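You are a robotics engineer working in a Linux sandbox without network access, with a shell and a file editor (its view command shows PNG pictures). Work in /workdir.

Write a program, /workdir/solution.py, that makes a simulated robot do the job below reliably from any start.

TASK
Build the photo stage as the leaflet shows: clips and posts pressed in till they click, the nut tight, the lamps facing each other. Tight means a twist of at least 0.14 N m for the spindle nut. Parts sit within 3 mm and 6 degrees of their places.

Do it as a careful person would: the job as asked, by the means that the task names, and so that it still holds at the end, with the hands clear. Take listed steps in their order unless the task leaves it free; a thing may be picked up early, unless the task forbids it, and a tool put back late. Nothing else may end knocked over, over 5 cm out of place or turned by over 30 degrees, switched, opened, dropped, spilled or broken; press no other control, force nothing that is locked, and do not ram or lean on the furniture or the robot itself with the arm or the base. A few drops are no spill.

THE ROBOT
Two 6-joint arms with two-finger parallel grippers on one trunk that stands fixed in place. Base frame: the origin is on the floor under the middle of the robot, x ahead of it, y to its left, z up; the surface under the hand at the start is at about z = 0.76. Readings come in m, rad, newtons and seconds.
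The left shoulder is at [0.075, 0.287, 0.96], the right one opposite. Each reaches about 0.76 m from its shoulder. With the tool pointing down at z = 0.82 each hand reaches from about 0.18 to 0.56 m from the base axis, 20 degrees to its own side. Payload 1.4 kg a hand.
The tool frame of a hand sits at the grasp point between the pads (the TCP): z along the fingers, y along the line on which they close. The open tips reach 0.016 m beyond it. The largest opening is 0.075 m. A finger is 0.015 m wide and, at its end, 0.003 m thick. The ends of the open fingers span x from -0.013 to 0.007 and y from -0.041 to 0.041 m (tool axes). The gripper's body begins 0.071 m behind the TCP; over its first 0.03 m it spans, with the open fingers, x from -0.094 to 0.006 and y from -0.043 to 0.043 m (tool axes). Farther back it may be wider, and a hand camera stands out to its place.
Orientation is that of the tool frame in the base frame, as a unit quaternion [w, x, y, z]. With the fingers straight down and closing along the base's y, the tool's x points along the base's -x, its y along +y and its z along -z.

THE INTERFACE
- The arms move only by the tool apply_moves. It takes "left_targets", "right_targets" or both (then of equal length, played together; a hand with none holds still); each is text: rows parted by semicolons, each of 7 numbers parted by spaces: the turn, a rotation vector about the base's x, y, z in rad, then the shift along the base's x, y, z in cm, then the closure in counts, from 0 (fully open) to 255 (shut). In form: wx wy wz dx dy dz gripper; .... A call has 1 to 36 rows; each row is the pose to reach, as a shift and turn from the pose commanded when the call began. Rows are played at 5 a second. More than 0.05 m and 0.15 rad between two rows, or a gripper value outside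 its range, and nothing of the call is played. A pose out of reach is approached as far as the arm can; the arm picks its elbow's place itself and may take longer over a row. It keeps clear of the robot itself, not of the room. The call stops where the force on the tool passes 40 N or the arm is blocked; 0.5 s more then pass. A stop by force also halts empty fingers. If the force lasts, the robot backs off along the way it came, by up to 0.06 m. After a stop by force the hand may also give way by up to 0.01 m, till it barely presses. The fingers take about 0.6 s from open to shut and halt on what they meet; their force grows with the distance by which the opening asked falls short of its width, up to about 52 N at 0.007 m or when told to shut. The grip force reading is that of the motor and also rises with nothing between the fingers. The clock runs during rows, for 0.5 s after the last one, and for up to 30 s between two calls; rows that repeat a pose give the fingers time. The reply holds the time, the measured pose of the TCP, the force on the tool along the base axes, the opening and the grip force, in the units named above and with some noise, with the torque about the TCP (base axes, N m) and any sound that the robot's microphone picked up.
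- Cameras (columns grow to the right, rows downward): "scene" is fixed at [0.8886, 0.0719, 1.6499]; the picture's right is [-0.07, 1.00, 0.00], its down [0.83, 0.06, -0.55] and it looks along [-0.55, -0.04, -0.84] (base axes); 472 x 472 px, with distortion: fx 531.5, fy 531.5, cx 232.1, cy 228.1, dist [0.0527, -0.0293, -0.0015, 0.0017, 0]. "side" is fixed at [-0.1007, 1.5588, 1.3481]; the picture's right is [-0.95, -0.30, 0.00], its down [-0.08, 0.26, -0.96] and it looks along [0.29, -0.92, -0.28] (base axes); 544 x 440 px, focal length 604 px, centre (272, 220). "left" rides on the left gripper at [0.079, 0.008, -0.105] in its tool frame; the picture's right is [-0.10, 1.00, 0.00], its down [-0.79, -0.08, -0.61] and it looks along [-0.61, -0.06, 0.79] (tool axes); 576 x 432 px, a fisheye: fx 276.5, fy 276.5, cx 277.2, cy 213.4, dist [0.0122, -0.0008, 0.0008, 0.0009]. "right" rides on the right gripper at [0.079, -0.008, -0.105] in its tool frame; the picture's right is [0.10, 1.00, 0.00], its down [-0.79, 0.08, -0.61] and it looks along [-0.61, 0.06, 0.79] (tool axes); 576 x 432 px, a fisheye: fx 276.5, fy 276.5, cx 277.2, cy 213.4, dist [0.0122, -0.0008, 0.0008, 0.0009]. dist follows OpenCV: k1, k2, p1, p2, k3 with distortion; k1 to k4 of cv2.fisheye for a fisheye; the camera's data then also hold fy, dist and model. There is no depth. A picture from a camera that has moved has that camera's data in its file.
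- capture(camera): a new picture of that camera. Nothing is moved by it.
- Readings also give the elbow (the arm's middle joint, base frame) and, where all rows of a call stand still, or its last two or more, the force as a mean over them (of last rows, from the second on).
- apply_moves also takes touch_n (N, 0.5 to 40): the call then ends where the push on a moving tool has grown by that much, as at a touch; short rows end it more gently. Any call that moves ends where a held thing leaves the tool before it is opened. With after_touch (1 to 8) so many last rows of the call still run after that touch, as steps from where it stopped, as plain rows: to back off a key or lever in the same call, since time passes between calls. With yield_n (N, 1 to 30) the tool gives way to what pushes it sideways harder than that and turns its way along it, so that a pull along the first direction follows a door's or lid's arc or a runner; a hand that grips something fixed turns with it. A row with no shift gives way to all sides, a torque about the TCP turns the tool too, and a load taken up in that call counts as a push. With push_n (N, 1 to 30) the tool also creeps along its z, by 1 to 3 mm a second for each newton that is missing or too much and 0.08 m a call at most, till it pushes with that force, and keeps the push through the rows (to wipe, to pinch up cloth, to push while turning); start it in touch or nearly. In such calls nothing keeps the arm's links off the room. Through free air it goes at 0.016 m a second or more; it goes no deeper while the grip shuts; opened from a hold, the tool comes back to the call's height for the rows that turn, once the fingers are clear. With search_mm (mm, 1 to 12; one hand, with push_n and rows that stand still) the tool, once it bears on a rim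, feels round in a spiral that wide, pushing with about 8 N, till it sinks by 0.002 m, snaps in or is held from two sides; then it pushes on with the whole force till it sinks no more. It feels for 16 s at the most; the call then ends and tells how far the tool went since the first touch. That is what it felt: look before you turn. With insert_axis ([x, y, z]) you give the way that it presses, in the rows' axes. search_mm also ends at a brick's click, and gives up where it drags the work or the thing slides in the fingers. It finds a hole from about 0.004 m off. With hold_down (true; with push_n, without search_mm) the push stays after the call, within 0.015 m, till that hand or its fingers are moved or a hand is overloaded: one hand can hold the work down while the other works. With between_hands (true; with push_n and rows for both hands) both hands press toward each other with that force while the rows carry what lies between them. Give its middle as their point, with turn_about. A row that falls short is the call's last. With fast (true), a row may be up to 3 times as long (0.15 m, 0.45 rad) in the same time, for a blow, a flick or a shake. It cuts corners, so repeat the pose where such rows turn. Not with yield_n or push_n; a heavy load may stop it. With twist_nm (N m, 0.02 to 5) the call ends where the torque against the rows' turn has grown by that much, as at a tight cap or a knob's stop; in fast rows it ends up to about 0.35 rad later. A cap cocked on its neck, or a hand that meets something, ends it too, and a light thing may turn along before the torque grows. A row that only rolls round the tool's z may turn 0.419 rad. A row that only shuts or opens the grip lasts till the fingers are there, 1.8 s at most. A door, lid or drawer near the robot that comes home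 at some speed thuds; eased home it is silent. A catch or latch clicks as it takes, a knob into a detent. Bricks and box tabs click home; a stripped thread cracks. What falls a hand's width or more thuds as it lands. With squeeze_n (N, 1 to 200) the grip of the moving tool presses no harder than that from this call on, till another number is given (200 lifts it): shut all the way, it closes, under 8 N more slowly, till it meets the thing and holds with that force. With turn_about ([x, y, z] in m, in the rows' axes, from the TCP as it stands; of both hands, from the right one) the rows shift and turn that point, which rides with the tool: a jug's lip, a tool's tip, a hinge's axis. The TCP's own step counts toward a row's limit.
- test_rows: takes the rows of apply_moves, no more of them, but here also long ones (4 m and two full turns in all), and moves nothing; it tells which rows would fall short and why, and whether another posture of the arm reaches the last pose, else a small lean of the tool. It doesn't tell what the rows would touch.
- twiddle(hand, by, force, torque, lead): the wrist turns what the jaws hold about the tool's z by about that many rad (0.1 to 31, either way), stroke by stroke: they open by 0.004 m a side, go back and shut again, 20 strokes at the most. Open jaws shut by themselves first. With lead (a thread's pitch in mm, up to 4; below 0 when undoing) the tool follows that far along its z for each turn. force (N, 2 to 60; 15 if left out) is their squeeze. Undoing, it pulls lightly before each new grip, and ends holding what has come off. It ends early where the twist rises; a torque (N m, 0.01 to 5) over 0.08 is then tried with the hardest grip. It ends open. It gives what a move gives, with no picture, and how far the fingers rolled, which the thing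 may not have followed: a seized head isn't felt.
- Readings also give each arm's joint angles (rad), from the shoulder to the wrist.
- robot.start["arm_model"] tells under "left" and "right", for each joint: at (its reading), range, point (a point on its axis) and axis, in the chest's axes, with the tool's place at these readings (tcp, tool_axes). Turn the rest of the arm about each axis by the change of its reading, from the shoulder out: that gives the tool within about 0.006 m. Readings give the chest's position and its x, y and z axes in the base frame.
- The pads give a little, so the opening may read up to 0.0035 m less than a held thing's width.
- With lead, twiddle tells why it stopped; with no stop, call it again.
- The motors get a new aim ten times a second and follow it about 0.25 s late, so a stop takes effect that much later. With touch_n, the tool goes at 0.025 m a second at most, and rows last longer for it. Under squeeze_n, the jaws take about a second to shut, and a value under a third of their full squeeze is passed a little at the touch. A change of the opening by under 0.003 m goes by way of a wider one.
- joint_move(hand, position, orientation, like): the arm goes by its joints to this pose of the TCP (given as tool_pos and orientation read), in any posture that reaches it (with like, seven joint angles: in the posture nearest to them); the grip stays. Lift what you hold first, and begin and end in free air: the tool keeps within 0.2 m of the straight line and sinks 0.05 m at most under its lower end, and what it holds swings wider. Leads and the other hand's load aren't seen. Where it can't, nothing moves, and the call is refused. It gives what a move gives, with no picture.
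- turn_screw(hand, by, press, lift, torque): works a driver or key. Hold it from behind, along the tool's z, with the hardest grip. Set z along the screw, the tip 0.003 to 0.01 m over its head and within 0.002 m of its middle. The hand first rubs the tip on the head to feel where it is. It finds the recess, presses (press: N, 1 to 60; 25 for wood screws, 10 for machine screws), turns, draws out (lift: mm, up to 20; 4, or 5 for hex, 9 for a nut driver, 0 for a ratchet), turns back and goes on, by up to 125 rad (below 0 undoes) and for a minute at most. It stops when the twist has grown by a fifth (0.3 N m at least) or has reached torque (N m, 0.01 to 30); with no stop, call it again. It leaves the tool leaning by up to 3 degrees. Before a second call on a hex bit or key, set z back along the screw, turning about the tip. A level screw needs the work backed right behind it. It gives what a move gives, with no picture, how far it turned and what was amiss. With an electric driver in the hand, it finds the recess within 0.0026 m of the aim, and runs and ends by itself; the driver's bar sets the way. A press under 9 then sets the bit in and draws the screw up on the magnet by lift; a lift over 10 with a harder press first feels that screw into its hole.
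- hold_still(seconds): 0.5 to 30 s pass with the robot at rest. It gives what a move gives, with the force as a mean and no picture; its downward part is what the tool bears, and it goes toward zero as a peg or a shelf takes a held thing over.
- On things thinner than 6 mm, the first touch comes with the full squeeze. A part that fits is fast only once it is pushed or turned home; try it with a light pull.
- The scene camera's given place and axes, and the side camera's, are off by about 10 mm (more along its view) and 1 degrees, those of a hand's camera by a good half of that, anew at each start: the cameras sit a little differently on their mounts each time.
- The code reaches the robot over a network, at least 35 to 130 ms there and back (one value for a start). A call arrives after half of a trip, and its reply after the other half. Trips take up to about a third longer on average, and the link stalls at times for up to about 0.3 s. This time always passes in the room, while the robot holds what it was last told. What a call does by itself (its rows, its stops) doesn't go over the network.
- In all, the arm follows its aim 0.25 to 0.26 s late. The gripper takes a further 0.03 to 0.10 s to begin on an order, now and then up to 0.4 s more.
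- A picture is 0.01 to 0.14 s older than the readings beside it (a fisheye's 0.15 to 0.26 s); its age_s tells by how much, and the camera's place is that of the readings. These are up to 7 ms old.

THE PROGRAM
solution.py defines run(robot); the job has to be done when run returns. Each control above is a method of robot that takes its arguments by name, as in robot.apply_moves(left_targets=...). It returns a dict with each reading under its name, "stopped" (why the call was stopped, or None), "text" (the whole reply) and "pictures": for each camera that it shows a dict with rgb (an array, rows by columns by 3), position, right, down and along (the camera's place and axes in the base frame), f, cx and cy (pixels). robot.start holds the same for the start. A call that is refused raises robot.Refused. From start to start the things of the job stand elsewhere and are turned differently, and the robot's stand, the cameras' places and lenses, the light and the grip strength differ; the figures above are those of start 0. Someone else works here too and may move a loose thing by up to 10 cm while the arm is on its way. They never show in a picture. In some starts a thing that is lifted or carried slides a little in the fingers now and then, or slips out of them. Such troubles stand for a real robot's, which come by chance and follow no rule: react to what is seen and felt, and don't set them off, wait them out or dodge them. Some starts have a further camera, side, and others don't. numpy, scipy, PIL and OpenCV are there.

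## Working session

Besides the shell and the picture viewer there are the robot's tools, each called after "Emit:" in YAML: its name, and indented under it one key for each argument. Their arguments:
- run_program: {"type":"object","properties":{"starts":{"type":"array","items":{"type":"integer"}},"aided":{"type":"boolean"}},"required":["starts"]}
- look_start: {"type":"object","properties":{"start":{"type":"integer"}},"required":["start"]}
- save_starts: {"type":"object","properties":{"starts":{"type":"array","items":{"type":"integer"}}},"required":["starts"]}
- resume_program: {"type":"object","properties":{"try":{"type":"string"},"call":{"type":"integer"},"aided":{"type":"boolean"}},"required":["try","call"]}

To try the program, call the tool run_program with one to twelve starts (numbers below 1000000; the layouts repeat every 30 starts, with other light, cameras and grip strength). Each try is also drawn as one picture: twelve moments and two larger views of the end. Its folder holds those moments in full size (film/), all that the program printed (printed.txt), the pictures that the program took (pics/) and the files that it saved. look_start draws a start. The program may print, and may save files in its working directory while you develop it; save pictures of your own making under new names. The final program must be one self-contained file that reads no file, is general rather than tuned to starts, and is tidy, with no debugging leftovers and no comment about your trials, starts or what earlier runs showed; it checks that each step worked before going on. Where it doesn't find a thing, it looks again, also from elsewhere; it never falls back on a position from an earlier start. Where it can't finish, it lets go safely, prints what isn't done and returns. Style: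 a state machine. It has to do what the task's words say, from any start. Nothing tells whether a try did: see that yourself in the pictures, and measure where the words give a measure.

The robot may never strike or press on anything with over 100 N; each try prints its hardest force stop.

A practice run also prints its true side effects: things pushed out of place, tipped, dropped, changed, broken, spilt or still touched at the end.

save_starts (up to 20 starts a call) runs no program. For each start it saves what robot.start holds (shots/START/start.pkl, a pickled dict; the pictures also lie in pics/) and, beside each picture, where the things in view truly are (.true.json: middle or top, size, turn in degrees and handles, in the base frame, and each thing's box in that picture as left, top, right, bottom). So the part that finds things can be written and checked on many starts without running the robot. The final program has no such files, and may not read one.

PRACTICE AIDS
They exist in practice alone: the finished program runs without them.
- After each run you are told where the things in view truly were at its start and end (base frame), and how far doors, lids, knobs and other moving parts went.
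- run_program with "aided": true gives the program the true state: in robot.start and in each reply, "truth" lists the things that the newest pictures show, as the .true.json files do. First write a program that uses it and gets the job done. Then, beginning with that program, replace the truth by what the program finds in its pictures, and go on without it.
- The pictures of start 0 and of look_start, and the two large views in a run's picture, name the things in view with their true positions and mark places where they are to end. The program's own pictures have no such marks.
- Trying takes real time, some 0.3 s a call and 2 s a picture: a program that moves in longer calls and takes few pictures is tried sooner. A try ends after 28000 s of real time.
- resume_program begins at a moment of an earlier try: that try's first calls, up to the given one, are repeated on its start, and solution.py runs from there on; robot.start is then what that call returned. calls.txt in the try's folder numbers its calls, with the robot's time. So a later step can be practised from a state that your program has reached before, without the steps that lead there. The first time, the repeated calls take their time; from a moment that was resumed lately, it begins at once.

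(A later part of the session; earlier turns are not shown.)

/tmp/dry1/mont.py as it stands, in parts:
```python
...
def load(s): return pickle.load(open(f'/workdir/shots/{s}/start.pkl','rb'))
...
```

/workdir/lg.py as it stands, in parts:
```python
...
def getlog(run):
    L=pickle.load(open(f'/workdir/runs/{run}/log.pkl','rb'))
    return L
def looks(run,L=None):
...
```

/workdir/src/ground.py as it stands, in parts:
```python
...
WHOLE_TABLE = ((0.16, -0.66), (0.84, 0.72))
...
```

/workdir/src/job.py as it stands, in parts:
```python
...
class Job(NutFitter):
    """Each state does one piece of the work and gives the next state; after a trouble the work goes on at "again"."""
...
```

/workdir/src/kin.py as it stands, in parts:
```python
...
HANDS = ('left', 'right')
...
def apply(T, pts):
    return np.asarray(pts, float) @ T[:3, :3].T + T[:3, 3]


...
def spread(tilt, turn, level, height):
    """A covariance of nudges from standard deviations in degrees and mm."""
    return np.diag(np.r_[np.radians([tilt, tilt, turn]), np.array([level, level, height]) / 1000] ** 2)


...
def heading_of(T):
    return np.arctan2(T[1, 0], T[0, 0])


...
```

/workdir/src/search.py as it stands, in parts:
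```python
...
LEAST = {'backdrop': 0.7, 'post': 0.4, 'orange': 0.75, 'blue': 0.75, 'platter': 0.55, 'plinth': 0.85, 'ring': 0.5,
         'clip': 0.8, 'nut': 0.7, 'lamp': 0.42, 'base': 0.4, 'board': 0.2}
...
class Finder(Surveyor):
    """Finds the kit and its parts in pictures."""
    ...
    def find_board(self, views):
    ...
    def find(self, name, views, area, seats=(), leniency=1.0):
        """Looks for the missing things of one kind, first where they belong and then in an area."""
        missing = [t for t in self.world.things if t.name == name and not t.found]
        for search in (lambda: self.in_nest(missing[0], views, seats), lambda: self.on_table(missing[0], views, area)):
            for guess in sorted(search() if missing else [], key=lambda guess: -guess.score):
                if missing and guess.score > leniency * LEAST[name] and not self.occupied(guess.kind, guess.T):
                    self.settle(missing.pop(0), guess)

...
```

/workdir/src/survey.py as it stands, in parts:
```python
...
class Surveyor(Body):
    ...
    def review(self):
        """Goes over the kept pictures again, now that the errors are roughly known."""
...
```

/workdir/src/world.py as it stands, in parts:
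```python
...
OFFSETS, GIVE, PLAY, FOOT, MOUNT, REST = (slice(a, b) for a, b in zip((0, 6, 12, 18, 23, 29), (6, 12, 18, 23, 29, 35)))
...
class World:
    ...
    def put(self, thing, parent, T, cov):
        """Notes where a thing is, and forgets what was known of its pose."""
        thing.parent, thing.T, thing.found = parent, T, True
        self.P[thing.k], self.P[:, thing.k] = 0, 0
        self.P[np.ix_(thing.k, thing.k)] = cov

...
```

```bash
cd /workdir; cat tm.py lg.py dev.py fake.py; ls runs | tail -15; for r in runs/011_*; do echo $r; tail -n 3 $r/printed.txt | cut -c1-400; done
```

```text
import pickle,sys,numpy as np
L=pickle.load(open(f'/workdir/runs/{sys.argv[1]}/log.pkl','rb')); t=0
for e in L:
    if e['name']=='note': continue
    t1=e['reply'].get('time',t)
    if int(sys.argv[2])<=e['n']<=int(sys.argv[3]):
        if e['name']=='apply_moves':
            h=[k for k in e['kw'] if 'targets' in k][0]; R=np.array([r.split() for r in e['kw'][h].split(';')],float)
            d=np.diff(np.vstack([np.zeros(6),R[:,:6]]),axis=0)
            print(e['n'],h[:5],len(R),'rows dt %.2f extra %.2f'%(t1-t,t1-t-.2*len(R)-.5),'grip',int(R[-1,6]),'w %.1f'%(1000*e['reply'][h[:-8]+'_width']),'maxstep %.3f %.2f'%(np.linalg.norm(d[:,:3],axis=1).max(),np.linalg.norm(d[:,3:],axis=1).max()),{k:v for k,v in e['kw'].items() if k!=h})
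        else: print(e['n'],e['name'],'%.2f'%(t1-t))
    t=t1
from dev import *
def getlog(run):
    L=pickle.load(open(f'/workdir/runs/{run}/log.pkl','rb'))
    return L
def looks(run,L=None):
    L=L or getlog(run);out=[]
    caps={e['n']:e for e in L if e['name']=='capture'}
    files=sorted(f for f in glob.glob(f'/workdir/runs/{run}/pics/*.png') if not os.path.basename(f).startswith('000'))
    files.sort(key=lambda f:int(os.path.basename(f).split('_')[0]))
    for e,f in zip([e for e in L if e.get('kind')=='look'],files):
        p=dict(caps[e['n']]['reply']['pictures'][e['hand']]);p['rgb']=cv2.imread(f)[...,::-1].copy();e['view']=View(p);e['view'].hand=e['hand'];e['file']=f;e['truth']=caps[e['n']]['reply'].get('truth');out.append(e)
    return out
import pickle,sys,os,json,glob
for f in os.environ.get('PARTS','kin cam fit parts arm world find ground room plan seats body survey search skills fitter job').split():
    exec(open(f'/workdir/src/{f}.py').read())
from scipy.optimize import least_squares
from mont import mont,load
np.set_printoptions(precision=4,suppress=True,linewidth=170)
def draw(view,line,T,sc=3,box=None,gam=0.7,pad=25):
    uv,n=line.at(T); d,s=find_edges(line,T,2)
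    if box is None:
        lo=np.maximum(uv.min(0)-pad,0).astype(int); hi=np.minimum(uv.max(0)+pad,[view.w,view.h]).astype(int)
    else: lo=np.array(box[:2]);hi=lo+box[2:]
    im=(((view.rgb[lo[1]:hi[1],lo[0]:hi[0]]/255.)**gam)*255).astype(np.uint8)
    im=cv2.resize(im,None,fx=sc,fy=sc,interpolation=cv2.INTER_CUBIC)
    for p,dd,ss in zip(uv,d,s):
        c=(0,255,0) if ss>0.02 and abs(dd)<1 else (255,0,255)
        q=((p-lo+.5)*sc-.5)
        cv2.circle(im,tuple((q*16).astype(int)),16,c,-1,cv2.LINE_AA,4)
    return im
def save(name,ims,cols=4,w=480,h=360):
    cv2.imwrite(f'/workdir/v/{name}.png',mont([(t,np.ascontiguousarray(i)) for t,i in ims],cols,w,h)[...,::-1])
def paramfit(make,p,obs,sig,cov=None,iters=4,verbose=True):
    """obs: list of [view,cam,T,others]; poses refined in place"""
    p=np.array(p,float);p0=p.copy();sig=np.array(sig,float)*np.ones(len(p));cov=spread(1,1,2,2) if cov is None else cov
    for it in range(iters):
        H=np.diag(1/sig**2);g=(p0-p)/sig**2;S=make(p);Q=[]
        Sp=[make(p+np.eye(len(p))[a]*1e-3) for a in range(len(p))]
        for o in obs:
            v,cam,T,others=o[:4]
            m=fit(v,cam,S,o[4] if len(o)>4 else T,cov,others,start=T,search=False)
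            if m.line is None: continue
            o[2]=T=m.T;L=m.line;Q.append(m.quality)
            L=Outline(v,cam,S,T,others,limit=1500)
            eye=apply(inv(T),cam[:3,3]);step=2.5*max(np.linalg.norm(eye-S[0].middle),.06)/v.f[0]
            allP=lambda S:np.concatenate([l[0] for s in S for l in s.lines(eye,step)])
            A=allP(S);idx=np.array([np.abs(A-q).sum(1).argmin() for q in L.P])
            uv,n=L.at(T);d,s=find_edges(L,T,3 if it<2 else 2)
            Jp=[]
            for a in range(len(p)):
                B=allP(Sp[a])
                Jp.append(((v.project(apply(T,B[idx]),cam)-uv)*n).sum(1)/1e-3 if len(B)==len(A) else np.zeros(len(idx)))
            Jp=np.array(Jp).T;Jx=np.einsum('ni,nia->na',n,L.slopes(T))
            w=L.weight*np.minimum(s/.08,1)/(1+(d/(1.5 if it<2 else .7))**2)**2/.35**2
            Hxx=(Jx*w[:,None]).T@Jx+np.linalg.inv(cov);Hpx=(Jp*w[:,None]).T@Jx;K=Hpx@np.linalg.inv(Hxx)
            H+=(Jp*w[:,None]).T@Jp-K@Hpx.T;g+=Jp.T@(w*d)-K@(Jx.T@(w*d))
        p+=np.linalg.solve(H,g)
    if verbose: print('p',p.round(2),'\nsd',np.sqrt(np.diag(np.linalg.inv(H))).round(2),'q',np.round(Q,2))
    return p
def nominal(h):
    s=SIDE[h]; u,_,vt=np.linalg.svd(np.array([[-.0975*s,.9952,0],[-.7868,-.0770*s,-.6123],[-.6093,-.0597*s,.7907]]).T)
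    return pose(u@vt,[0.079,0.0077*s,-0.1046])
"""rough stand-in for the robot, for dry runs"""
import numpy as np,pickle,json,sys,time,os,cv2
import solution as Z
from mont import load
def truth(s):
    T={}
    for c in ['scene','left','right','side']:
        try: d=json.load(open(f'/workdir/shots/{s}/pics/000_{c}.true.json'))
        except: continue
        for t in d['things']: T[(t['name'],tuple(t['centre']))]=t
    return list(T.values())
KIND={'bearing ring':'ring','white platter':'platter','spindle nut':'nut','red plinth':'plinth','lamp post':'post','yellow card clip':'clip','lamp head':'lamp','orange filter':'orange','blue filter':'blue','green backdrop':'backdrop'}
def true_pose(t):
    n=KIND[t['name']];K=Z.KINDS[n];yaw=np.radians(t['yaw'])
    if n=='clip' and t['tilt']>60:
        return Z.pose(Z.rz(yaw),t['centre'][:2]+[t['foot_top_z'][0]])@K.rests[2 if t['foot_top_z'][1]-t['foot_top_z'][0]>.0225 else 1]
    return Z.pose(Z.rz(yaw),t['centre'][:2]+[max(t['foot_top_z'][0],Z.BOARD if t['tilt']>3 else 0)])
class Fake:
    class Refused(Exception): pass
    def __init__(s,n):
        s.start=load(n); tr=s.start['truth']=truth(n); s.t=0; s.rng=np.random.default_rng(n); s.npic=0; s.run=0; s.text=''
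        s.q={h:Z.joints_of(h,s.start[h+'_joint angles']) for h in Z.HANDS}; s.aim=dict(s.q); s.w={h:.075 for h in Z.HANDS}
        s.off={h:s.rng.normal(0,.02,6) for h in Z.HANDS}; s.held={h:None for h in Z.HANDS}
        b=[t for t in tr if t['name']=='stage base'][0]; s.B=Z.pose(Z.rz(np.radians(b['yaw']+90)),b['centre'][:2]+[.788])
        b=[t for t in tr if 'backdrop' in t['name']][0]; K=Z.pose(Z.rz(np.radians(b['yaw'])),b['centre'][:2]+[Z.BOARD])@Z.pose(None,[-.055,-.293,0])
        s.things=[['base',s.B],['board',K]]+[[KIND[t['name']],true_pose(t)] for t in tr if t['name'] in KIND]
        s.steps=Z.leaflet_steps(); s.rays={}
        for st in s.steps: st.P=(st.host.P if st.host else s.B)@st.seat
    def tool(s,h,q=None): return Z.forward(h,(s.q[h] if q is None else q)+s.off[h])
    def reply(s):
        r=dict(stopped=None,time=s.t,pictures={},text='',heard=s.text); s.text=''
        for h in Z.HANDS:
            band=Z.FRICTION; lag=s.aim[h]-s.q[h]; play=np.clip(lag/np.array([0.005, 0.025, 0.02, 0.02, 0.012, 0.012]),-1,1)
            q=s.q[h]-Z.ARM_ERRORS[Z.GIVE]*Z.weight_torque(h,s.q[h])-Z.ARM_ERRORS[Z.PLAY]*play
            T=Z.forward(h,q);x,y,z,w=Z.Rotation.from_matrix(T[:3,:3]).as_quat();k=Z.SIDE[h]
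            r.update({h+'_tool_pos':T[:3,3],h+'_orientation':[w,x,y,z],h+'_width':s.w[h]-.001*(s.held[h] is not None),h+'_wrist_force':[0,0,0],h+'_ft_torque':[0,0,0],h+'_finger_force':0,h+'_joint angles':[-k*q[0],q[1],0,q[2],q[3],k*q[4]+np.pi/2,k*q[5]]})
        return r
    def joint_move(s,hand,position,orientation):
        w,x,y,z=orientation; s.aim[hand]=Z.inverse(hand,Z.pose(Z.Rotation.from_quat([x,y,z,w]).as_matrix(),position)); return s.reply()
    def hold_still(s,seconds): s.t+=seconds; return s.reply()
    def twiddle(s,**k): r=s.reply(); r['stopped']='twist'; return r
    def move(s,h):
        q=s.q[h]; shift=Z.ARM_ERRORS[Z.GIVE]*Z.weight_torque(h,q); a=s.aim[h]+shift
        ahead,back=Z.FRICTION+Z.FRICTION_PER_NM*np.abs(Z.weight_torque(h,q))+np.abs(Z.ARM_ERRORS[Z.PLAY]); n=s.rng.normal(0,1,6)*[.0013,.0023,.0033,.003,.002,.002]
        new=np.where(a-q>ahead*1.12,a-ahead+n,np.where(q-a>back*1.12,a+back+n,q))
        if s.held[h]:
            th,G=s.held[h]; P=s.tool(h)@G; N=s.tool(h,new)@G
            for st in s.steps:
                if st.name!=th[0]: continue
                d=P[:3,3]-st.P[:3,3]; e=N[:3,3]-st.P[:3,3]; low=st.entry if st.name=='nut' and 0 else 0
                if st.name=='nut' and np.linalg.norm(d[:2])<.002 and (d[2]<st.entry+.0003 or s.run>0):
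                    turn=-Z.rotvec(N[:3,:3]@P[:3,:3].T)[2]
                    if s.run>.5 or turn>.01:
                        turn=min(turn,39-s.run); s.run+=turn
                        N=Z.pose(Z.rz(-turn)@P[:3,:3],st.P[:3,3]+[0,0,st.entry*(1-s.run/39)]); new=Z.inverse(h,N@Z.inv(G))-s.off[h]; continue
                    elif e[2]<d[2]: new=q; continue
                if np.linalg.norm(d[:2])<.008 and -.003<d[2]<st.entry+.02:
                    if d[2]>st.entry+1e-5 and e[2]<st.entry: new=q+(new-q)*(d[2]-st.entry)/(d[2]-e[2])
                    elif d[2]<st.entry+1e-5:
                        J=Z.jacobian(h,q+s.off[h]); way=np.linalg.solve(J,[0,0,0,0,0,-1.]); f=way@(Z.STIFFNESS*(a-q)); fr=np.abs(way)@(Z.STIFFNESS*(ahead if f>0 else back))*.8
                        dz=np.sign(f)*max(abs(f)-fr,0)/(way@(Z.STIFFNESS*way))
                        if np.linalg.norm(d[:2])>.0013 and d[2]>st.entry-.0005:
                            if e[2]<d[2]: new=q
                        else:
                            if f-fr>2 and d[2]<.001 and st.fix=='click' and not hasattr(st,'clicked'): s.text+='a click'; st.clicked=1
                            new=q+way*min(dz,d[2])+np.linalg.solve(J,np.r_[0,0,0,-d[:2],0])
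        def low(q):
            T=s.tool(h,q); z=Z.apply(T,[(x,y,.016) for x in(-.006,.0063) for y in (-.01,.01)])[:,2].min()
            if s.held[h]: z=min(z,Z.apply(T@s.held[h][1],Z.KINDS[s.held[h][0][0]].skin)[:,2].min())
            return z
        if low(new)<.7655 and low(new)<low(q): new=q+(new-q)*np.clip((low(q)-.7655)/(low(q)-low(new)),0,1)
        s.q[h]=new
        if s.held[h]: s.held[h][0][1]=s.tool(h)@s.held[h][1]
    def grip(s,h,w):
        T=s.tool(h)
        if s.held[h]:
            if w>s.w[h]+.001: s.held[h]=None; s.w[h]=w
            return
        if w<s.w[h]:
            for th in s.things[2:]:
                K=Z.KINDS[th[0]]; G=Z.inv(T)@th[1]; ys=np.linspace(-s.w[h]/2,s.w[h]/2,151); P=np.array([(x,y,z) for x in(-.003,.003) for z in(.004,.009,.014) for y in ys])
                ins=np.min([so.depth(Z.apply(Z.inv(G),P)) for so in K.solids],0)<0
                if ins.any() and np.ptp(P[ins,1])>w:
                    s.w[h]=np.ptp(P[ins,1])+.0005; G[1,3]-=(P[ins,1].max()+P[ins,1].min())/2; s.held[h]=(th,G); return
        s.w[h]=w
    def apply_moves(s,**k):
        for h in Z.HANDS:
            if h+'_targets' in k:
                rows=np.array([r.split() for r in k[h+'_targets'].split(';')],float); A=Z.forward(h,s.aim[h]); last=A; s.t+=.2*len(rows)+.5; assert len(rows)<=36
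                for r in rows:
                    T=Z.nudged(A,r[:6]*[1,1,1,.01,.01,.01]); g=Z.gap(T,last); last=T; assert g[0]<.05 and g[1]<.15
                    s.aim[h]=Z.inverse(h,T); s.move(h); s.grip(h,.075*(1-r[6]/255))
        return s.reply()
    def capture(s,camera):
        p=dict(s.start['pictures'][camera]); v=Z.View(p); s.npic+=1
        cam=s.tool(camera)@Z.MOUNTS[camera] if camera in Z.HANDS else v.T
        if camera not in s.rays: s.rays[camera]=v.bearing(np.stack(np.meshgrid(np.arange(v.w),np.arange(v.h)),-1).reshape(-1,2))
        bodies=[([Z.box('finger',(190,1200),(-900,900),(700,760))],np.eye(4))]+[(Z.KINDS[n].solids,T) for n,T in s.things]+[(Z.finger_solids(round(s.w[h]*1000)),s.tool(h)) for h in Z.HANDS]
        d,paint,nrm,which=Z.cast(bodies,cam[:3,3],s.rays[camera]@cam[:3,:3].T)
        im=Z.PAINT_RGB[paint]*(0.7+0.3*nrm@Z.unit([.3,.2,1]))[:,None]; im[which==0]=(70,55,45); im[which<0]=170
        p['rgb']=cv2.GaussianBlur(im.reshape(v.h,v.w,3),(0,0),.8).clip(0,255).astype(np.uint8)
        if os.environ.get('PICS'): cv2.imwrite('/workdir/pics/%03d.png'%s.npic,p['rgb'][...,::-1])
        r=dict(pictures={camera:p}); return r
if __name__=='__main__':
    Z.World.check_mount=lambda s,v:True
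    os.makedirs('/tmp/f'+sys.argv[1],exist_ok=True); os.chdir('/tmp/f'+sys.argv[1])
    f=Fake(int(sys.argv[1])); t0=time.time()
    Z.run(f); print('robot time',round(f.t),'pictures',f.npic,'cpu',round(time.time()-t0))
    for st in f.steps:
        c=[T for n,T in f.things if n==st.name]; T=min(c,key=lambda T:Z.gap(T,st.P)[0]); print(st.title,round(Z.gap(T,st.P)[0]*1000,1),end='; ')
009_start28
009_start7
010_start7
011_start1
011_start13
011_start17
011_start18
011_start22
011_start24
011_start25
011_start26
011_start4
011_start5
011_start8
011_start9
runs/011_start1
bearing ring 417; platter 549; spindle nut 1246; plinth 1346; left clip 1520; right clip 1663; left post 1821; right post 1900; left lamp 2019; right lamp 2139; orange filter 2265; blue filter 2390; TIME
undone ['backdrop'] calls 827 t 2446 wall 6365
runs/011_start13
runs/011_start17
bearing ring 508; platter 628; spindle nut 1288; plinth 1407; left clip: the clip is not where it was
left clip 1741; right clip 1898; left post 2027; right post 2138; left lamp 2243; TIME
undone ['right lamp', 'orange filter', 'blue filter', 'backdrop'] calls 849 t 2532 wall 6513
runs/011_start18
left clip: the left hand did not get the clip
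left clip 1390; right clip 1589; left post 1735; right post 1848; left lamp 1955; right lamp 2078; orange filter 2225; blue filter 2314; TIME
undone ['spindle nut', 'plinth', 'backdrop'] calls 932 t 2459 wall 5984
runs/011_start22
bearing ring 342; platter 465; spindle nut 1193; plinth 1311; left clip 1547; right clip 1663; left post 1809; right post 1921; left lamp 2041; right lamp 2151; orange filter 2352; TIME
undone ['blue filter', 'backdrop'] calls 861 t 2447 wall 6504
runs/011_start24
right lamp: the right lamp does not go into its seat
TIME
undone ['bearing ring', 'platter', 'spindle nut', 'plinth', 'left lamp', 'right lamp', 'orange filter', 'blue filter', 'backdrop'] calls 939 t 2850 wall 6887
runs/011_start25
SKIPPED spindle nut
SKIPPED plinth
left clip 402; right clip 543; left post 694; right post 806; left lamp 932; right lamp 1072; orange filter 1196; blue filter 1320; backdrop 1422; undone ['bearing ring', 'platter', 'spindle nut', 'plinth'] calls 480 t 1438 wall 3937
runs/011_start26
runs/011_start4
runs/011_start5
runs/011_start8
runs/011_start9
```

```bash
cd /workdir; cat > tb.py <<'E'
import pickle,sys,numpy as np,collections
for run in sys.argv[1:]:
    L=pickle.load(open(f'/workdir/runs/{run}/log.pkl','rb')); t=0
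    rows=tail=extra=0;n=0;ex=[];caps=0;capt=0;tw=[]
    for e in L:
        if e['name']=='note': continue
        t1=e['reply'].get('time',t)
        if e['name']=='apply_moves':
            h=[k for k in e['kw'] if 'targets' in k][0]; r=len(e['kw'][h].split(';'))
            rows+=.2*r;tail+=.5;x=t1-t-.2*r-.5;extra+=x;ex.append(x);n+=1
        elif e['name']=='capture': caps+=1;capt+=t1-t
        t=t1
    ex=np.array(ex)
    print(run,'t',round(t),'moves',n,'rows',round(rows),'tail',round(tail),'extra',round(extra),'caps',caps,round(capt),'extra pct',np.percentile(ex,[10,25,50,75,90,97]).round(2),'sum>2',round(ex[ex>2].sum()))
    print('   median extra by 50s',[round(float(np.median(ex[i:i+50])),2) for i in range(0,len(ex),50)])
E
./py tb.py 011_start1 011_start22 011_start25 011_start18 010_start7; python tm.py 011_start22 500 560
```

```text
011_start1 t 2446 moves 740 rows 985 tail 370 extra 1090 caps 85 0 extra pct [0.9 0.9 1.  1.2 2.7 3.9] sum>2 442
   median extra by 50s [0.5, 1.05, 1.0, 1.0, 1.0, 1.0, 0.9, 0.9, 1.0, 1.0, 1.0, 1.0, 1.0, 1.0, 0.9]
011_start22 t 2447 moves 770 rows 978 tail 385 extra 1077 caps 86 0 extra pct [0.9 0.9 1.  1.2 2.5 4. ] sum>2 383
   median extra by 50s [0.3, 1.05, 1.0, 1.0, 1.0, 1.0, 1.0, 1.0, 1.0, 1.0, 1.0, 1.0, 1.0, 1.0, 1.0, 1.0]
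011_start25 t 1438 moves 404 rows 603 tail 202 extra 619 caps 66 0 extra pct [0.53 0.9  1.   1.4  3.2  4.5 ] sum>2 302
   median extra by 50s [0.2, 1.05, 1.0, 1.0, 1.0, 1.0, 1.0, 0.9, 1.2]
011_start18 t 2459 moves 689 rows 1165 tail 344 extra 704 caps 88 0 extra pct [-0.02  0.8   0.9   1.1   2.8   4.34] sum>2 446
   median extra by 50s [0.35, 0.9, 0.9, 0.9, -0.15, -0.1, 0.9, 0.9, 0.9, 0.9, 0.9, 0.9, 0.9, 0.9]
010_start7 t 749 moves 191 rows 297 tail 96 extra 354 caps 3 0 extra pct [0.1 0.1 0.1 0.2 0.7 1.5] sum>2 308
   median extra by 50s [0.1, 0.1, 0.1, 0.1]
500 left_ 31 rows dt 7.90 extra 1.20 grip 0 w 74.7 maxstep 0.072 2.79 {}
501 left_ 1 rows dt 1.70 extra 1.00 grip 0 w 74.7 maxstep 0.000 0.00 {}
502 capture 0.00
503 left_ 11 rows dt 6.30 extra 3.60 grip 0 w 74.7 maxstep 0.065 2.21 {}
504 left_ 1 rows dt 1.60 extra 0.90 grip 0 w 74.7 maxstep 0.000 0.00 {}
505 left_ 1 rows dt 1.60 extra 0.90 grip 0 w 74.7 maxstep 0.000 0.00 {}
506 capture 0.00
507 left_ 17 rows dt 16.40 extra 12.50 grip 0 w 74.7 maxstep 0.108 1.96 {}
508 left_ 1 rows dt 1.60 extra 0.90 grip 0 w 74.7 maxstep 0.000 0.00 {}
509 capture 0.00
510 left_ 2 rows dt 5.20 extra 4.30 grip 126 w 38.7 maxstep 0.000 0.00 {}
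511 left_ 8 rows dt 3.20 extra 1.10 grip 126 w 38.7 maxstep 0.051 2.46 {}
512 left_ 6 rows dt 3.20 extra 1.50 grip 255 w 23.6 maxstep 0.000 0.00 {'squeeze_n': 40}
513 left_ 1 rows dt 1.70 extra 1.00 grip 255 w 23.6 maxstep 0.000 0.00 {}
514 left_ 8 rows dt 3.00 extra 0.90 grip 255 w 23.6 maxstep 0.056 3.43 {}
515 left_ 31 rows dt 8.70 extra 2.00 grip 255 w 23.6 maxstep 0.116 2.61 {}
516 left_ 2 rows dt 1.80 extra 0.90 grip 255 w 23.6 maxstep 0.006 0.95 {}
517 left_ 1 rows dt 1.70 extra 1.00 grip 255 w 23.6 maxstep 0.000 0.00 {}
518 capture 0.00
519 left_ 4 rows dt 4.70 extra 3.40 grip 255 w 23.6 maxstep 0.029 2.77 {}
520 right 34 rows dt 9.70 extra 2.40 grip 0 w 74.7 maxstep 0.130 3.94 {}
521 left_ 2 rows dt 1.90 extra 1.00 grip 255 w 23.6 maxstep 0.010 1.04 {}
522 left_ 1 rows dt 1.60 extra 0.90 grip 255 w 23.6 maxstep 0.000 0.00 {}
523 capture 0.00
524 right 1 rows dt 4.00 extra 3.30 grip 0 w 74.7 maxstep 0.000 0.00 {}
525 capture 0.00
526 left_ 2 rows dt 4.40 extra 3.50 grip 255 w 23.6 maxstep 0.002 0.11 {}
527 left_ 7 rows dt 2.90 extra 1.00 grip 255 w 23.6 maxstep 0.090 1.35 {}
528 left_ 1 rows dt 1.70 extra 1.00 grip 255 w 23.6 maxstep 0.010 0.22 {}
529 left_ 7 rows dt 3.00 extra 1.10 grip 255 w 23.6 maxstep 0.070 1.40 {}
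530 left_ 1 rows dt 1.60 extra 0.90 grip 255 w 23.6 maxstep 0.016 0.39 {}
531 left_ 7 rows dt 3.00 extra 1.10 grip 255 w 23.6 maxstep 0.065 1.36 {}
532 left_ 1 rows dt 1.60 extra 0.90 grip 255 w 23.6 maxstep 0.007 0.14 {}
533 left_ 7 rows dt 2.80 extra 0.90 grip 255 w 23.6 maxstep 0.073 1.51 {}
534 left_ 1 rows dt 1.70 extra 1.00 grip 255 w 23.6 maxstep 0.006 0.14 {}
535 left_ 7 rows dt 2.90 extra 1.00 grip 255 w 23.6 maxstep 0.071 1.48 {}
536 left_ 1 rows dt 1.70 extra 1.00 grip 255 w 23.6 maxstep 0.011 0.23 {}
537 left_ 10 rows dt 3.70 extra 1.20 grip 255 w 23.6 maxstep 0.038 2.12 {}
538 left_ 12 rows dt 3.80 extra 0.90 grip 255 w 23.6 maxstep 0.033 0.75 {}
539 left_ 6 rows dt 2.80 extra 1.10 grip 255 w 23.6 maxstep 0.002 0.30 {}
540 left_ 2 rows dt 1.80 extra 0.90 grip 255 w 23.6 maxstep 0.033 1.95 {}
541 left_ 2 rows dt 1.90 extra 1.00 grip 126 w 38.5 maxstep 0.000 0.00 {}
542 left_ 8 rows dt 3.10 extra 1.00 grip 126 w 38.5 maxstep 0.051 3.19 {}
543 right 28 rows dt 7.80 extra 1.70 grip 0 w 74.7 maxstep 0.128 3.57 {}
544 right 1 rows dt 1.60 extra 0.90 grip 0 w 74.7 maxstep 0.000 0.00 {}
545 right 1 rows dt 1.70 extra 1.00 grip 0 w 74.7 maxstep 0.000 0.00 {}
546 capture 0.00
547 right 2 rows dt 5.50 extra 4.60 grip 126 w 37.5 maxstep 0.000 0.00 {}
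548 right 8 rows dt 3.00 extra 0.90 grip 126 w 37.5 maxstep 0.046 1.51 {}
549 right 6 rows dt 3.10 extra 1.40 grip 255 w 23.7 maxstep 0.000 0.00 {'squeeze_n': 40}
550 right 1 rows dt 1.70 extra 1.00 grip 255 w 23.7 maxstep 0.000 0.00 {}
551 right 8 rows dt 3.20 extra 1.10 grip 255 w 23.7 maxstep 0.022 3.67 {}
552 left_ 23 rows dt 6.30 extra 1.20 grip 126 w 38.5 maxstep 0.042 3.80 {}
553 right 17 rows dt 5.30 extra 1.40 grip 255 w 23.3 maxstep 0.047 3.89 {}
554 right 2 rows dt 2.40 extra 1.50 grip 255 w 23.3 maxstep 0.027 0.65 {}
555 right 1 rows dt 1.60 extra 0.90 grip 255 w 23.3 maxstep 0.000 0.00 {}
556 capture 0.00
557 right 3 rows dt 4.30 extra 3.20 grip 255 w 23.3 maxstep 0.049 1.84 {}
558 left_ 34 rows dt 12.50 extra 5.20 grip 0 w 74.8 maxstep 0.126 2.75 {}
559 right 2 rows dt 1.80 extra 0.90 grip 255 w 23.3 maxstep 0.018 0.93 {}
560 right 7 rows dt 2.90 extra 1.00 grip 255 w 23.3 maxstep 0.061 0.66 {}
```

```bash
cd /workdir; grep '==' runs/011_start22/trace.txt | sed -n '1,60p' | cut -c1-100; python tm.py 011_start22 50 90
```

```text
0 0 == starting None wall 0 cpu 1
8 11 == calibrating None wall 53 cpu 1
53 128 == surveying None wall 419 cpu 17
72 190 == choosing None wall 1414 cpu 154
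72 190 == planning bearing ring wall 1414 cpu 154
72 190 == taking bearing ring wall 1418 cpu 155
82 222 == planning bearing ring wall 1511 cpu 155
82 222 == seating bearing ring wall 1511 cpu 155
123 340 == verifying bearing ring wall 1785 cpu 160
125 342 == finishing bearing ring wall 1798 cpu 160
125 342 == choosing bearing ring wall 1798 cpu 160
125 342 == planning platter wall 1798 cpu 160
125 342 == taking platter wall 1799 cpu 161
137 382 == planning platter wall 1880 cpu 162
137 382 == seating platter wall 1880 cpu 162
167 461 == verifying platter wall 2038 cpu 166
170 465 == finishing platter wall 2053 cpu 167
170 465 == choosing platter wall 2053 cpu 167
170 465 == planning spindle nut wall 2053 cpu 167
170 465 == taking spindle nut wall 2058 cpu 168
181 509 == planning spindle nut wall 2118 cpu 169
181 509 == seating spindle nut wall 2118 cpu 169
211 597 == tightening spindle nut wall 2336 cpu 174
433 1193 == finishing spindle nut wall 4028 cpu 182
433 1193 == choosing spindle nut wall 4028 cpu 182
433 1193 == planning plinth wall 4028 cpu 182
433 1193 == taking plinth wall 4030 cpu 184
442 1224 == planning plinth wall 4080 cpu 185
442 1224 == seating plinth wall 4080 cpu 185
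473 1309 == verifying plinth wall 4261 cpu 195
475 1311 == finishing plinth wall 4274 cpu 195
475 1311 == choosing plinth wall 4274 cpu 195
475 1311 == planning left clip wall 4277 cpu 198
475 1311 == taking left clip wall 4284 cpu 202
488 1367 == planning left clip wall 4355 cpu 204
488 1367 == setting_down left clip wall 4359 cpu 205
495 1397 == planning left clip wall 4408 cpu 206
495 1397 == seeking left clip wall 4408 cpu 206
506 1434 == planning left clip wall 4489 cpu 214
506 1434 == taking left clip wall 4491 cpu 215
514 1468 == planning left clip wall 4552 cpu 216
514 1468 == seating left clip wall 4552 cpu 216
542 1547 == finishing left clip wall 4715 cpu 220
542 1547 == choosing left clip wall 4715 cpu 220
542 1547 == planning right clip wall 4715 cpu 220
542 1547 == taking right clip wall 4715 cpu 221
551 1574 == planning right clip wall 4759 cpu 222
551 1574 == seating right clip wall 4759 cpu 222
581 1663 == finishing right clip wall 4965 cpu 228
581 1663 == choosing right clip wall 4965 cpu 228
581 1663 == planning left post wall 4979 cpu 239
581 1663 == taking left post wall 4983 cpu 241
590 1705 == planning left post wall 5053 cpu 242
590 1705 == seating left post wall 5053 cpu 242
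628 1809 == finishing left post wall 5273 cpu 247
628 1809 == choosing left post wall 5273 cpu 247
628 1809 == planning right post wall 5273 cpu 247
628 1809 == taking right post wall 5275 cpu 249
636 1836 == planning right post wall 5317 cpu 250
636 1836 == seating right post wall 5317 cpu 250
50 capture 0.00
51 right 12 rows dt 4.40 extra 1.50 grip 0 w 75.2 maxstep 0.088 2.31 {}
52 right 1 rows dt 0.90 extra 0.20 grip 0 w 75.2 maxstep 0.000 0.00 {}
53 capture 0.00
54 right 9 rows dt 23.90 extra 21.60 grip 0 w 75.2 maxstep 0.113 2.94 {}
55 right 1 rows dt 0.80 extra 0.10 grip 0 w 75.2 maxstep 0.000 0.00 {}
56 capture 0.00
57 right 11 rows dt 3.50 extra 0.80 grip 0 w 75.2 maxstep 0.079 2.73 {}
58 right 1 rows dt 0.90 extra 0.20 grip 0 w 75.2 maxstep 0.000 0.00 {}
59 capture 0.00
60 right 9 rows dt 3.00 extra 0.70 grip 0 w 75.2 maxstep 0.057 2.92 {}
61 right 1 rows dt 0.90 extra 0.20 grip 0 w 75.2 maxstep 0.000 0.00 {}
62 capture 0.00
63 right 28 rows dt 7.00 extra 0.90 grip 0 w 75.2 maxstep 0.073 2.74 {}
64 left_ 22 rows dt 11.80 extra 6.90 grip 0 w 75.2 maxstep 0.083 2.74 {}
65 left_ 1 rows dt 0.90 extra 0.20 grip 0 w 75.2 maxstep 0.000 0.00 {}
66 capture 0.00
67 left_ 13 rows dt 4.00 extra 0.90 grip 0 w 75.2 maxstep 0.071 3.21 {}
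68 left_ 1 rows dt 0.80 extra 0.10 grip 0 w 75.2 maxstep 0.000 0.00 {}
69 capture 0.00
70 left_ 11 rows dt 3.50 extra 0.80 grip 0 w 75.2 maxstep 0.051 2.18 {}
71 left_ 1 rows dt 0.90 extra 0.20 grip 0 w 75.2 maxstep 0.000 0.00 {}
72 capture 0.00
73 left_ 27 rows dt 6.20 extra 0.30 grip 0 w 75.2 maxstep 0.114 2.43 {}
74 left_ 1 rows dt 1.80 extra 1.10 grip 0 w 75.2 maxstep 0.000 0.00 {}
75 capture 0.00
76 left_ 2 rows dt 5.80 extra 4.90 grip 31 w 66.2 maxstep 0.000 0.00 {}
77 left_ 7 rows dt 3.80 extra 1.90 grip 31 w 66.2 maxstep 0.025 0.94 {}
78 left_ 4 rows dt 2.40 extra 1.10 grip 31 w 66.2 maxstep 0.000 0.44 {}
79 left_ 4 rows dt 2.50 extra 1.20 grip 31 w 66.2 maxstep 0.037 0.72 {}
80 left_ 6 rows dt 3.50 extra 1.80 grip 255 w 51.2 maxstep 0.000 0.00 {'squeeze_n': 40}
81 left_ 1 rows dt 2.70 extra 2.00 grip 255 w 51.2 maxstep 0.000 0.00 {}
82 left_ 9 rows dt 3.50 extra 1.20 grip 255 w 50.9 maxstep 0.032 2.42 {}
83 left_ 16 rows dt 5.80 extra 2.10 grip 255 w 50.9 maxstep 0.083 3.49 {}
84 left_ 2 rows dt 3.20 extra 2.30 grip 255 w 50.9 maxstep 0.025 0.86 {}
85 left_ 1 rows dt 1.70 extra 1.00 grip 255 w 50.9 maxstep 0.000 0.00 {}
86 capture 0.00
87 left_ 3 rows dt 6.20 extra 5.10 grip 255 w 50.9 maxstep 0.027 2.17 {}
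88 right 28 rows dt 13.50 extra 7.40 grip 0 w 75.2 maxstep 0.109 3.11 {}
89 left_ 2 rows dt 2.60 extra 1.70 grip 255 w 50.9 maxstep 0.008 0.69 {}
90 left_ 7 rows dt 3.00 extra 1.10 grip 255 w 50.9 maxstep 0.063 1.25 {}
```

```bash
cd /workdir; cp -r src src_bak2; cat py sub.py mont.py | head -60; cat > sv.py <<'E'
from lg import *
import time,resource
class Dummy:
    Refused=Exception
    def __init__(s,n): s.start=load(n)
def setup(run,upto=None):
    L=getlog(run); job=Job(Dummy(0)); w=job.world
    first=[e['n'] for e in L if e.get('kind')=='state' and e['state']=='choosing'][0]
    E=[e for e in looks(run,L) if e['n']<=first]; last=E[-1]
    w.errors=last['errors']; w.put(job.base,None,last['things'][0][3],spread(.05,1,5,.3))
    for hand in HANDS:
        k=w.k[hand][MOUNT]; w.P[k,k]=0.0005**2
    for e in E[2:]:
        arms={}
        for h in HANDS: arms[h]=copy.copy(job.arms[h]); arms[h].__dict__.update(e['arms'][h])
        job.shots.append((e['view'],arms))
    job.review()
    truth={}
    for e in E:
        for t in e['truth'] or []: truth[(t['name'],tuple(np.round(t['centre'],2)))]=t
    return job,[v for v,_ in job.shots],list(truth.values())
KIND={'bearing ring':'ring','white platter':'platter','spindle nut':'nut','red plinth':'plinth','lamp post':'post','yellow card clip':'clip','lamp head':'lamp','orange filter':'orange','blue filter':'blue','green backdrop':'backdrop'}
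if __name__=='__main__':
  for run in sys.argv[1:]:
    t0=time.process_time(); job,views,truth=setup(run); print(run,len(views),'review %.1f'%(time.process_time()-t0))
    st=Finder.settle; sc={}
    def settle(self,thing,guess): sc[thing]=guess.score; st(self,thing,guess)
    Finder.settle=settle
    t0=time.process_time(); job.find_board(views); print('board %.1f'%(time.process_time()-t0),job.board.T[:3,3],np.degrees(heading_of(job.board.T)).round(1))
    for name in LEAST:
        t0=time.process_time(); job.find(name,views,WHOLE_TABLE); s=''
        for t in job.things:
            if t.name==name:
                if not t.found: s+=' MISSING'; continue
                m=apply(t.T,t.kind.middle); c=[x for x in truth if KIND.get(x['name'])==name]
                x=min(c,key=lambda x:np.linalg.norm(m[:2]-x['centre'][:2])) if c else None
                s+=' | s %.2f z %s'%(sc[t],t.T[:3,2].round(2))+(' err %s yaw %.0f (true %.0f tilt %.0f)'%(((m-x['centre'])*1000).round(1),np.degrees(heading_of(t.T)),x['yaw'],x['tilt']) if x else '')
        if s: print('  %-8s %.1fs'%(name,time.process_time()-t0),s)
    Finder.settle=st
    print('maxrss',resource.getrusage(0).ru_maxrss//1024)
E
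./py -m cProfile -o /tmp/p.out sv.py 011_start22 2>&1 | tail -20; ./py -c "
import pstats;pstats.Stats('/tmp/p.out').sort_stats('tottime').print_stats(25)" | cut -c1-150 | tail -32
```

```text
#!/bin/bash
cd /workdir; OMP_NUM_THREADS=1 PYTHONPATH=/workdir:$PYTHONPATH python "$@"
def sub(f,a,b):
    f='/workdir/src/'+f+'.py'
    s=open(f).read(); assert s.count(a)==1,(f,a,s.count(a)); open(f,'w').write(s.replace(a,b))
import pickle,sys,cv2,numpy as np
def load(s): return pickle.load(open(f'/workdir/shots/{s}/start.pkl','rb'))
def mont(ims,cols,w,h):
    rows=(len(ims)+cols-1)//cols
    M=np.zeros((rows*h,cols*w,3),np.uint8)
    for i,(t,im) in enumerate(ims):
        sc=min(w/im.shape[1],h/im.shape[0])
        im=cv2.resize(im,None,fx=sc,fy=sc,interpolation=cv2.INTER_AREA if sc<1 else cv2.INTER_CUBIC)[:h,:w]
        r,c=divmod(i,cols)
        M[r*h:r*h+im.shape[0],c*w:c*w+im.shape[1]]=im
        cv2.putText(M,str(t),(c*w+4,r*h+18),0,0.6,(255,255,0),2)
    return M
if __name__=='__main__':
  for k in range(0,20,12):
    ims=[(s,load(s)['pictures']['scene']['rgb']) for s in range(k,min(k+12,20))]
    cv2.imwrite(f'v/scene{k}.png',mont(ims,4,480,480)[...,::-1])
  for s in range(20):
    d=load(s); print(s,{k:(v['rgb'].shape,np.round(v['position'],2),v['f'],v.get('model')) for k,v in d['pictures'].items()})
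011_start22 20 review 10.5
board 13.4 [0.4791 0.069  0.7657] 2.5
  backdrop 0.5s  | s 1.02 z [-0.   -0.03  1.  ] err [-17.2  20.1   0.1] yaw 2 (true 0 tilt 2)
  post     1.0s  | s 0.67 z [-0. -0.  1.] err [  5.9 -11.9  -0.3] yaw 2 (true -90 tilt 0) | s 0.63 z [ 0.01 -0.    1.  ] err [ 4.  24.  -0.2] yaw 3 (true -90 tilt 0)
  orange   0.5s  | s 0.95 z [ 0.   -0.02  1.  ] err [ 8.3 20.1  0.3] yaw 92 (true -90 tilt 2)
  blue     0.4s  | s 1.29 z [-0.   -0.04  1.  ] err [ 6.  20.2  0.2] yaw 93 (true -90 tilt 3)
  platter  5.4s  | s 0.78 z [ 0.   -0.01  1.  ] err [-10.9  12.1  -0.1] yaw 0 (true -5 tilt 0)
  plinth   2.0s  | s 1.29 z [ 0. -0.  1.] err [ 7.  16.7  0.6] yaw 2 (true 82 tilt 0)
  ring     2.1s  | s 0.63 z [0. 0. 1.] err [-12.4  20.6  -0.5] yaw 0 (true -110 tilt 0)
  clip     18.6s  | s 1.07 z [-0.07  0.01  1.  ] err [ 7.7 27.9  2.9] yaw 93 (true 91 tilt 0) | s 1.01 z [-0. -0.  1.] err [-1.8 26.8  0. ] yaw -14 (true 163 tilt 0)
  nut      1.8s  | s 1.22 z [-0. -0.  1.] err [ 6.5 12.6  0.1] yaw -2 (true -24 tilt 0)
  lamp     29.3s  | s 0.61 z [ 0.01 -0.1   0.99] err [13.2 16.4 -1.8] yaw -134 (true -137 tilt 7) | s 0.50 z [ 0. -0.  1.] err [ 2.8 13.5 -0. ] yaw -22 (true -25 tilt 0)
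maxrss 610

   Ordered by: internal time
   List reduced from 2740 to 25 due to restriction <25>

   ncalls  tottime  percall  cumtime  percall filename:lineno(function)
   161125   12.677    0.000   12.677    0.000 {method 'reduce' of 'numpy.ufunc' objects}
    98306    6.051    0.000    6.051    0.000 <string>:19(lens)
     3665    5.649    0.002   16.464    0.004 <string>:122(cast)
      198    3.627    0.018    3.627    0.018 {filter2D}
    20422    3.614    0.000    7.144    0.000 <string>:36(hit)
    23387    3.366    0.000    3.366    0.000 {remap}
      997    3.023    0.003   14.219    0.014 <string>:235(sweep)
   146664    2.855    0.000    6.461    0.000 <string>:94(segment)
   186016    2.642    0.000    2.727    0.000 <string>:60(apply)
     1004    1.823    0.002   63.552    0.063 <string>:287(fit)
     8018    1.719    0.000    1.719    0.000 {built-in method numpy._core._multiarray_umath.c_einsum}
     6024    1.313    0.000    8.157    0.001 <string>:260(find_edges)
   117412    1.261    0.000    2.564    0.000 <string>:56(inv)
     3012    1.256    0.000   28.820    0.010 <string>:142(__init__)
        1    1.070    1.070    7.392    7.392 <string>:90(racks)
     7021    1.026    0.000    5.456    0.001 <string>:194(strength)
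    60256    0.896    0.000    0.896    0.000 {Rodrigues}
       86    0.882    0.010    0.882    0.010 {imread}
     3068    0.801    0.000    0.991    0.000 <string>:38(bearing)
   593414    0.785    0.000    0.785    0.000 {built-in method numpy.asarray}
   185564    0.730    0.000    1.994    0.000 <string>:48(pose)
```

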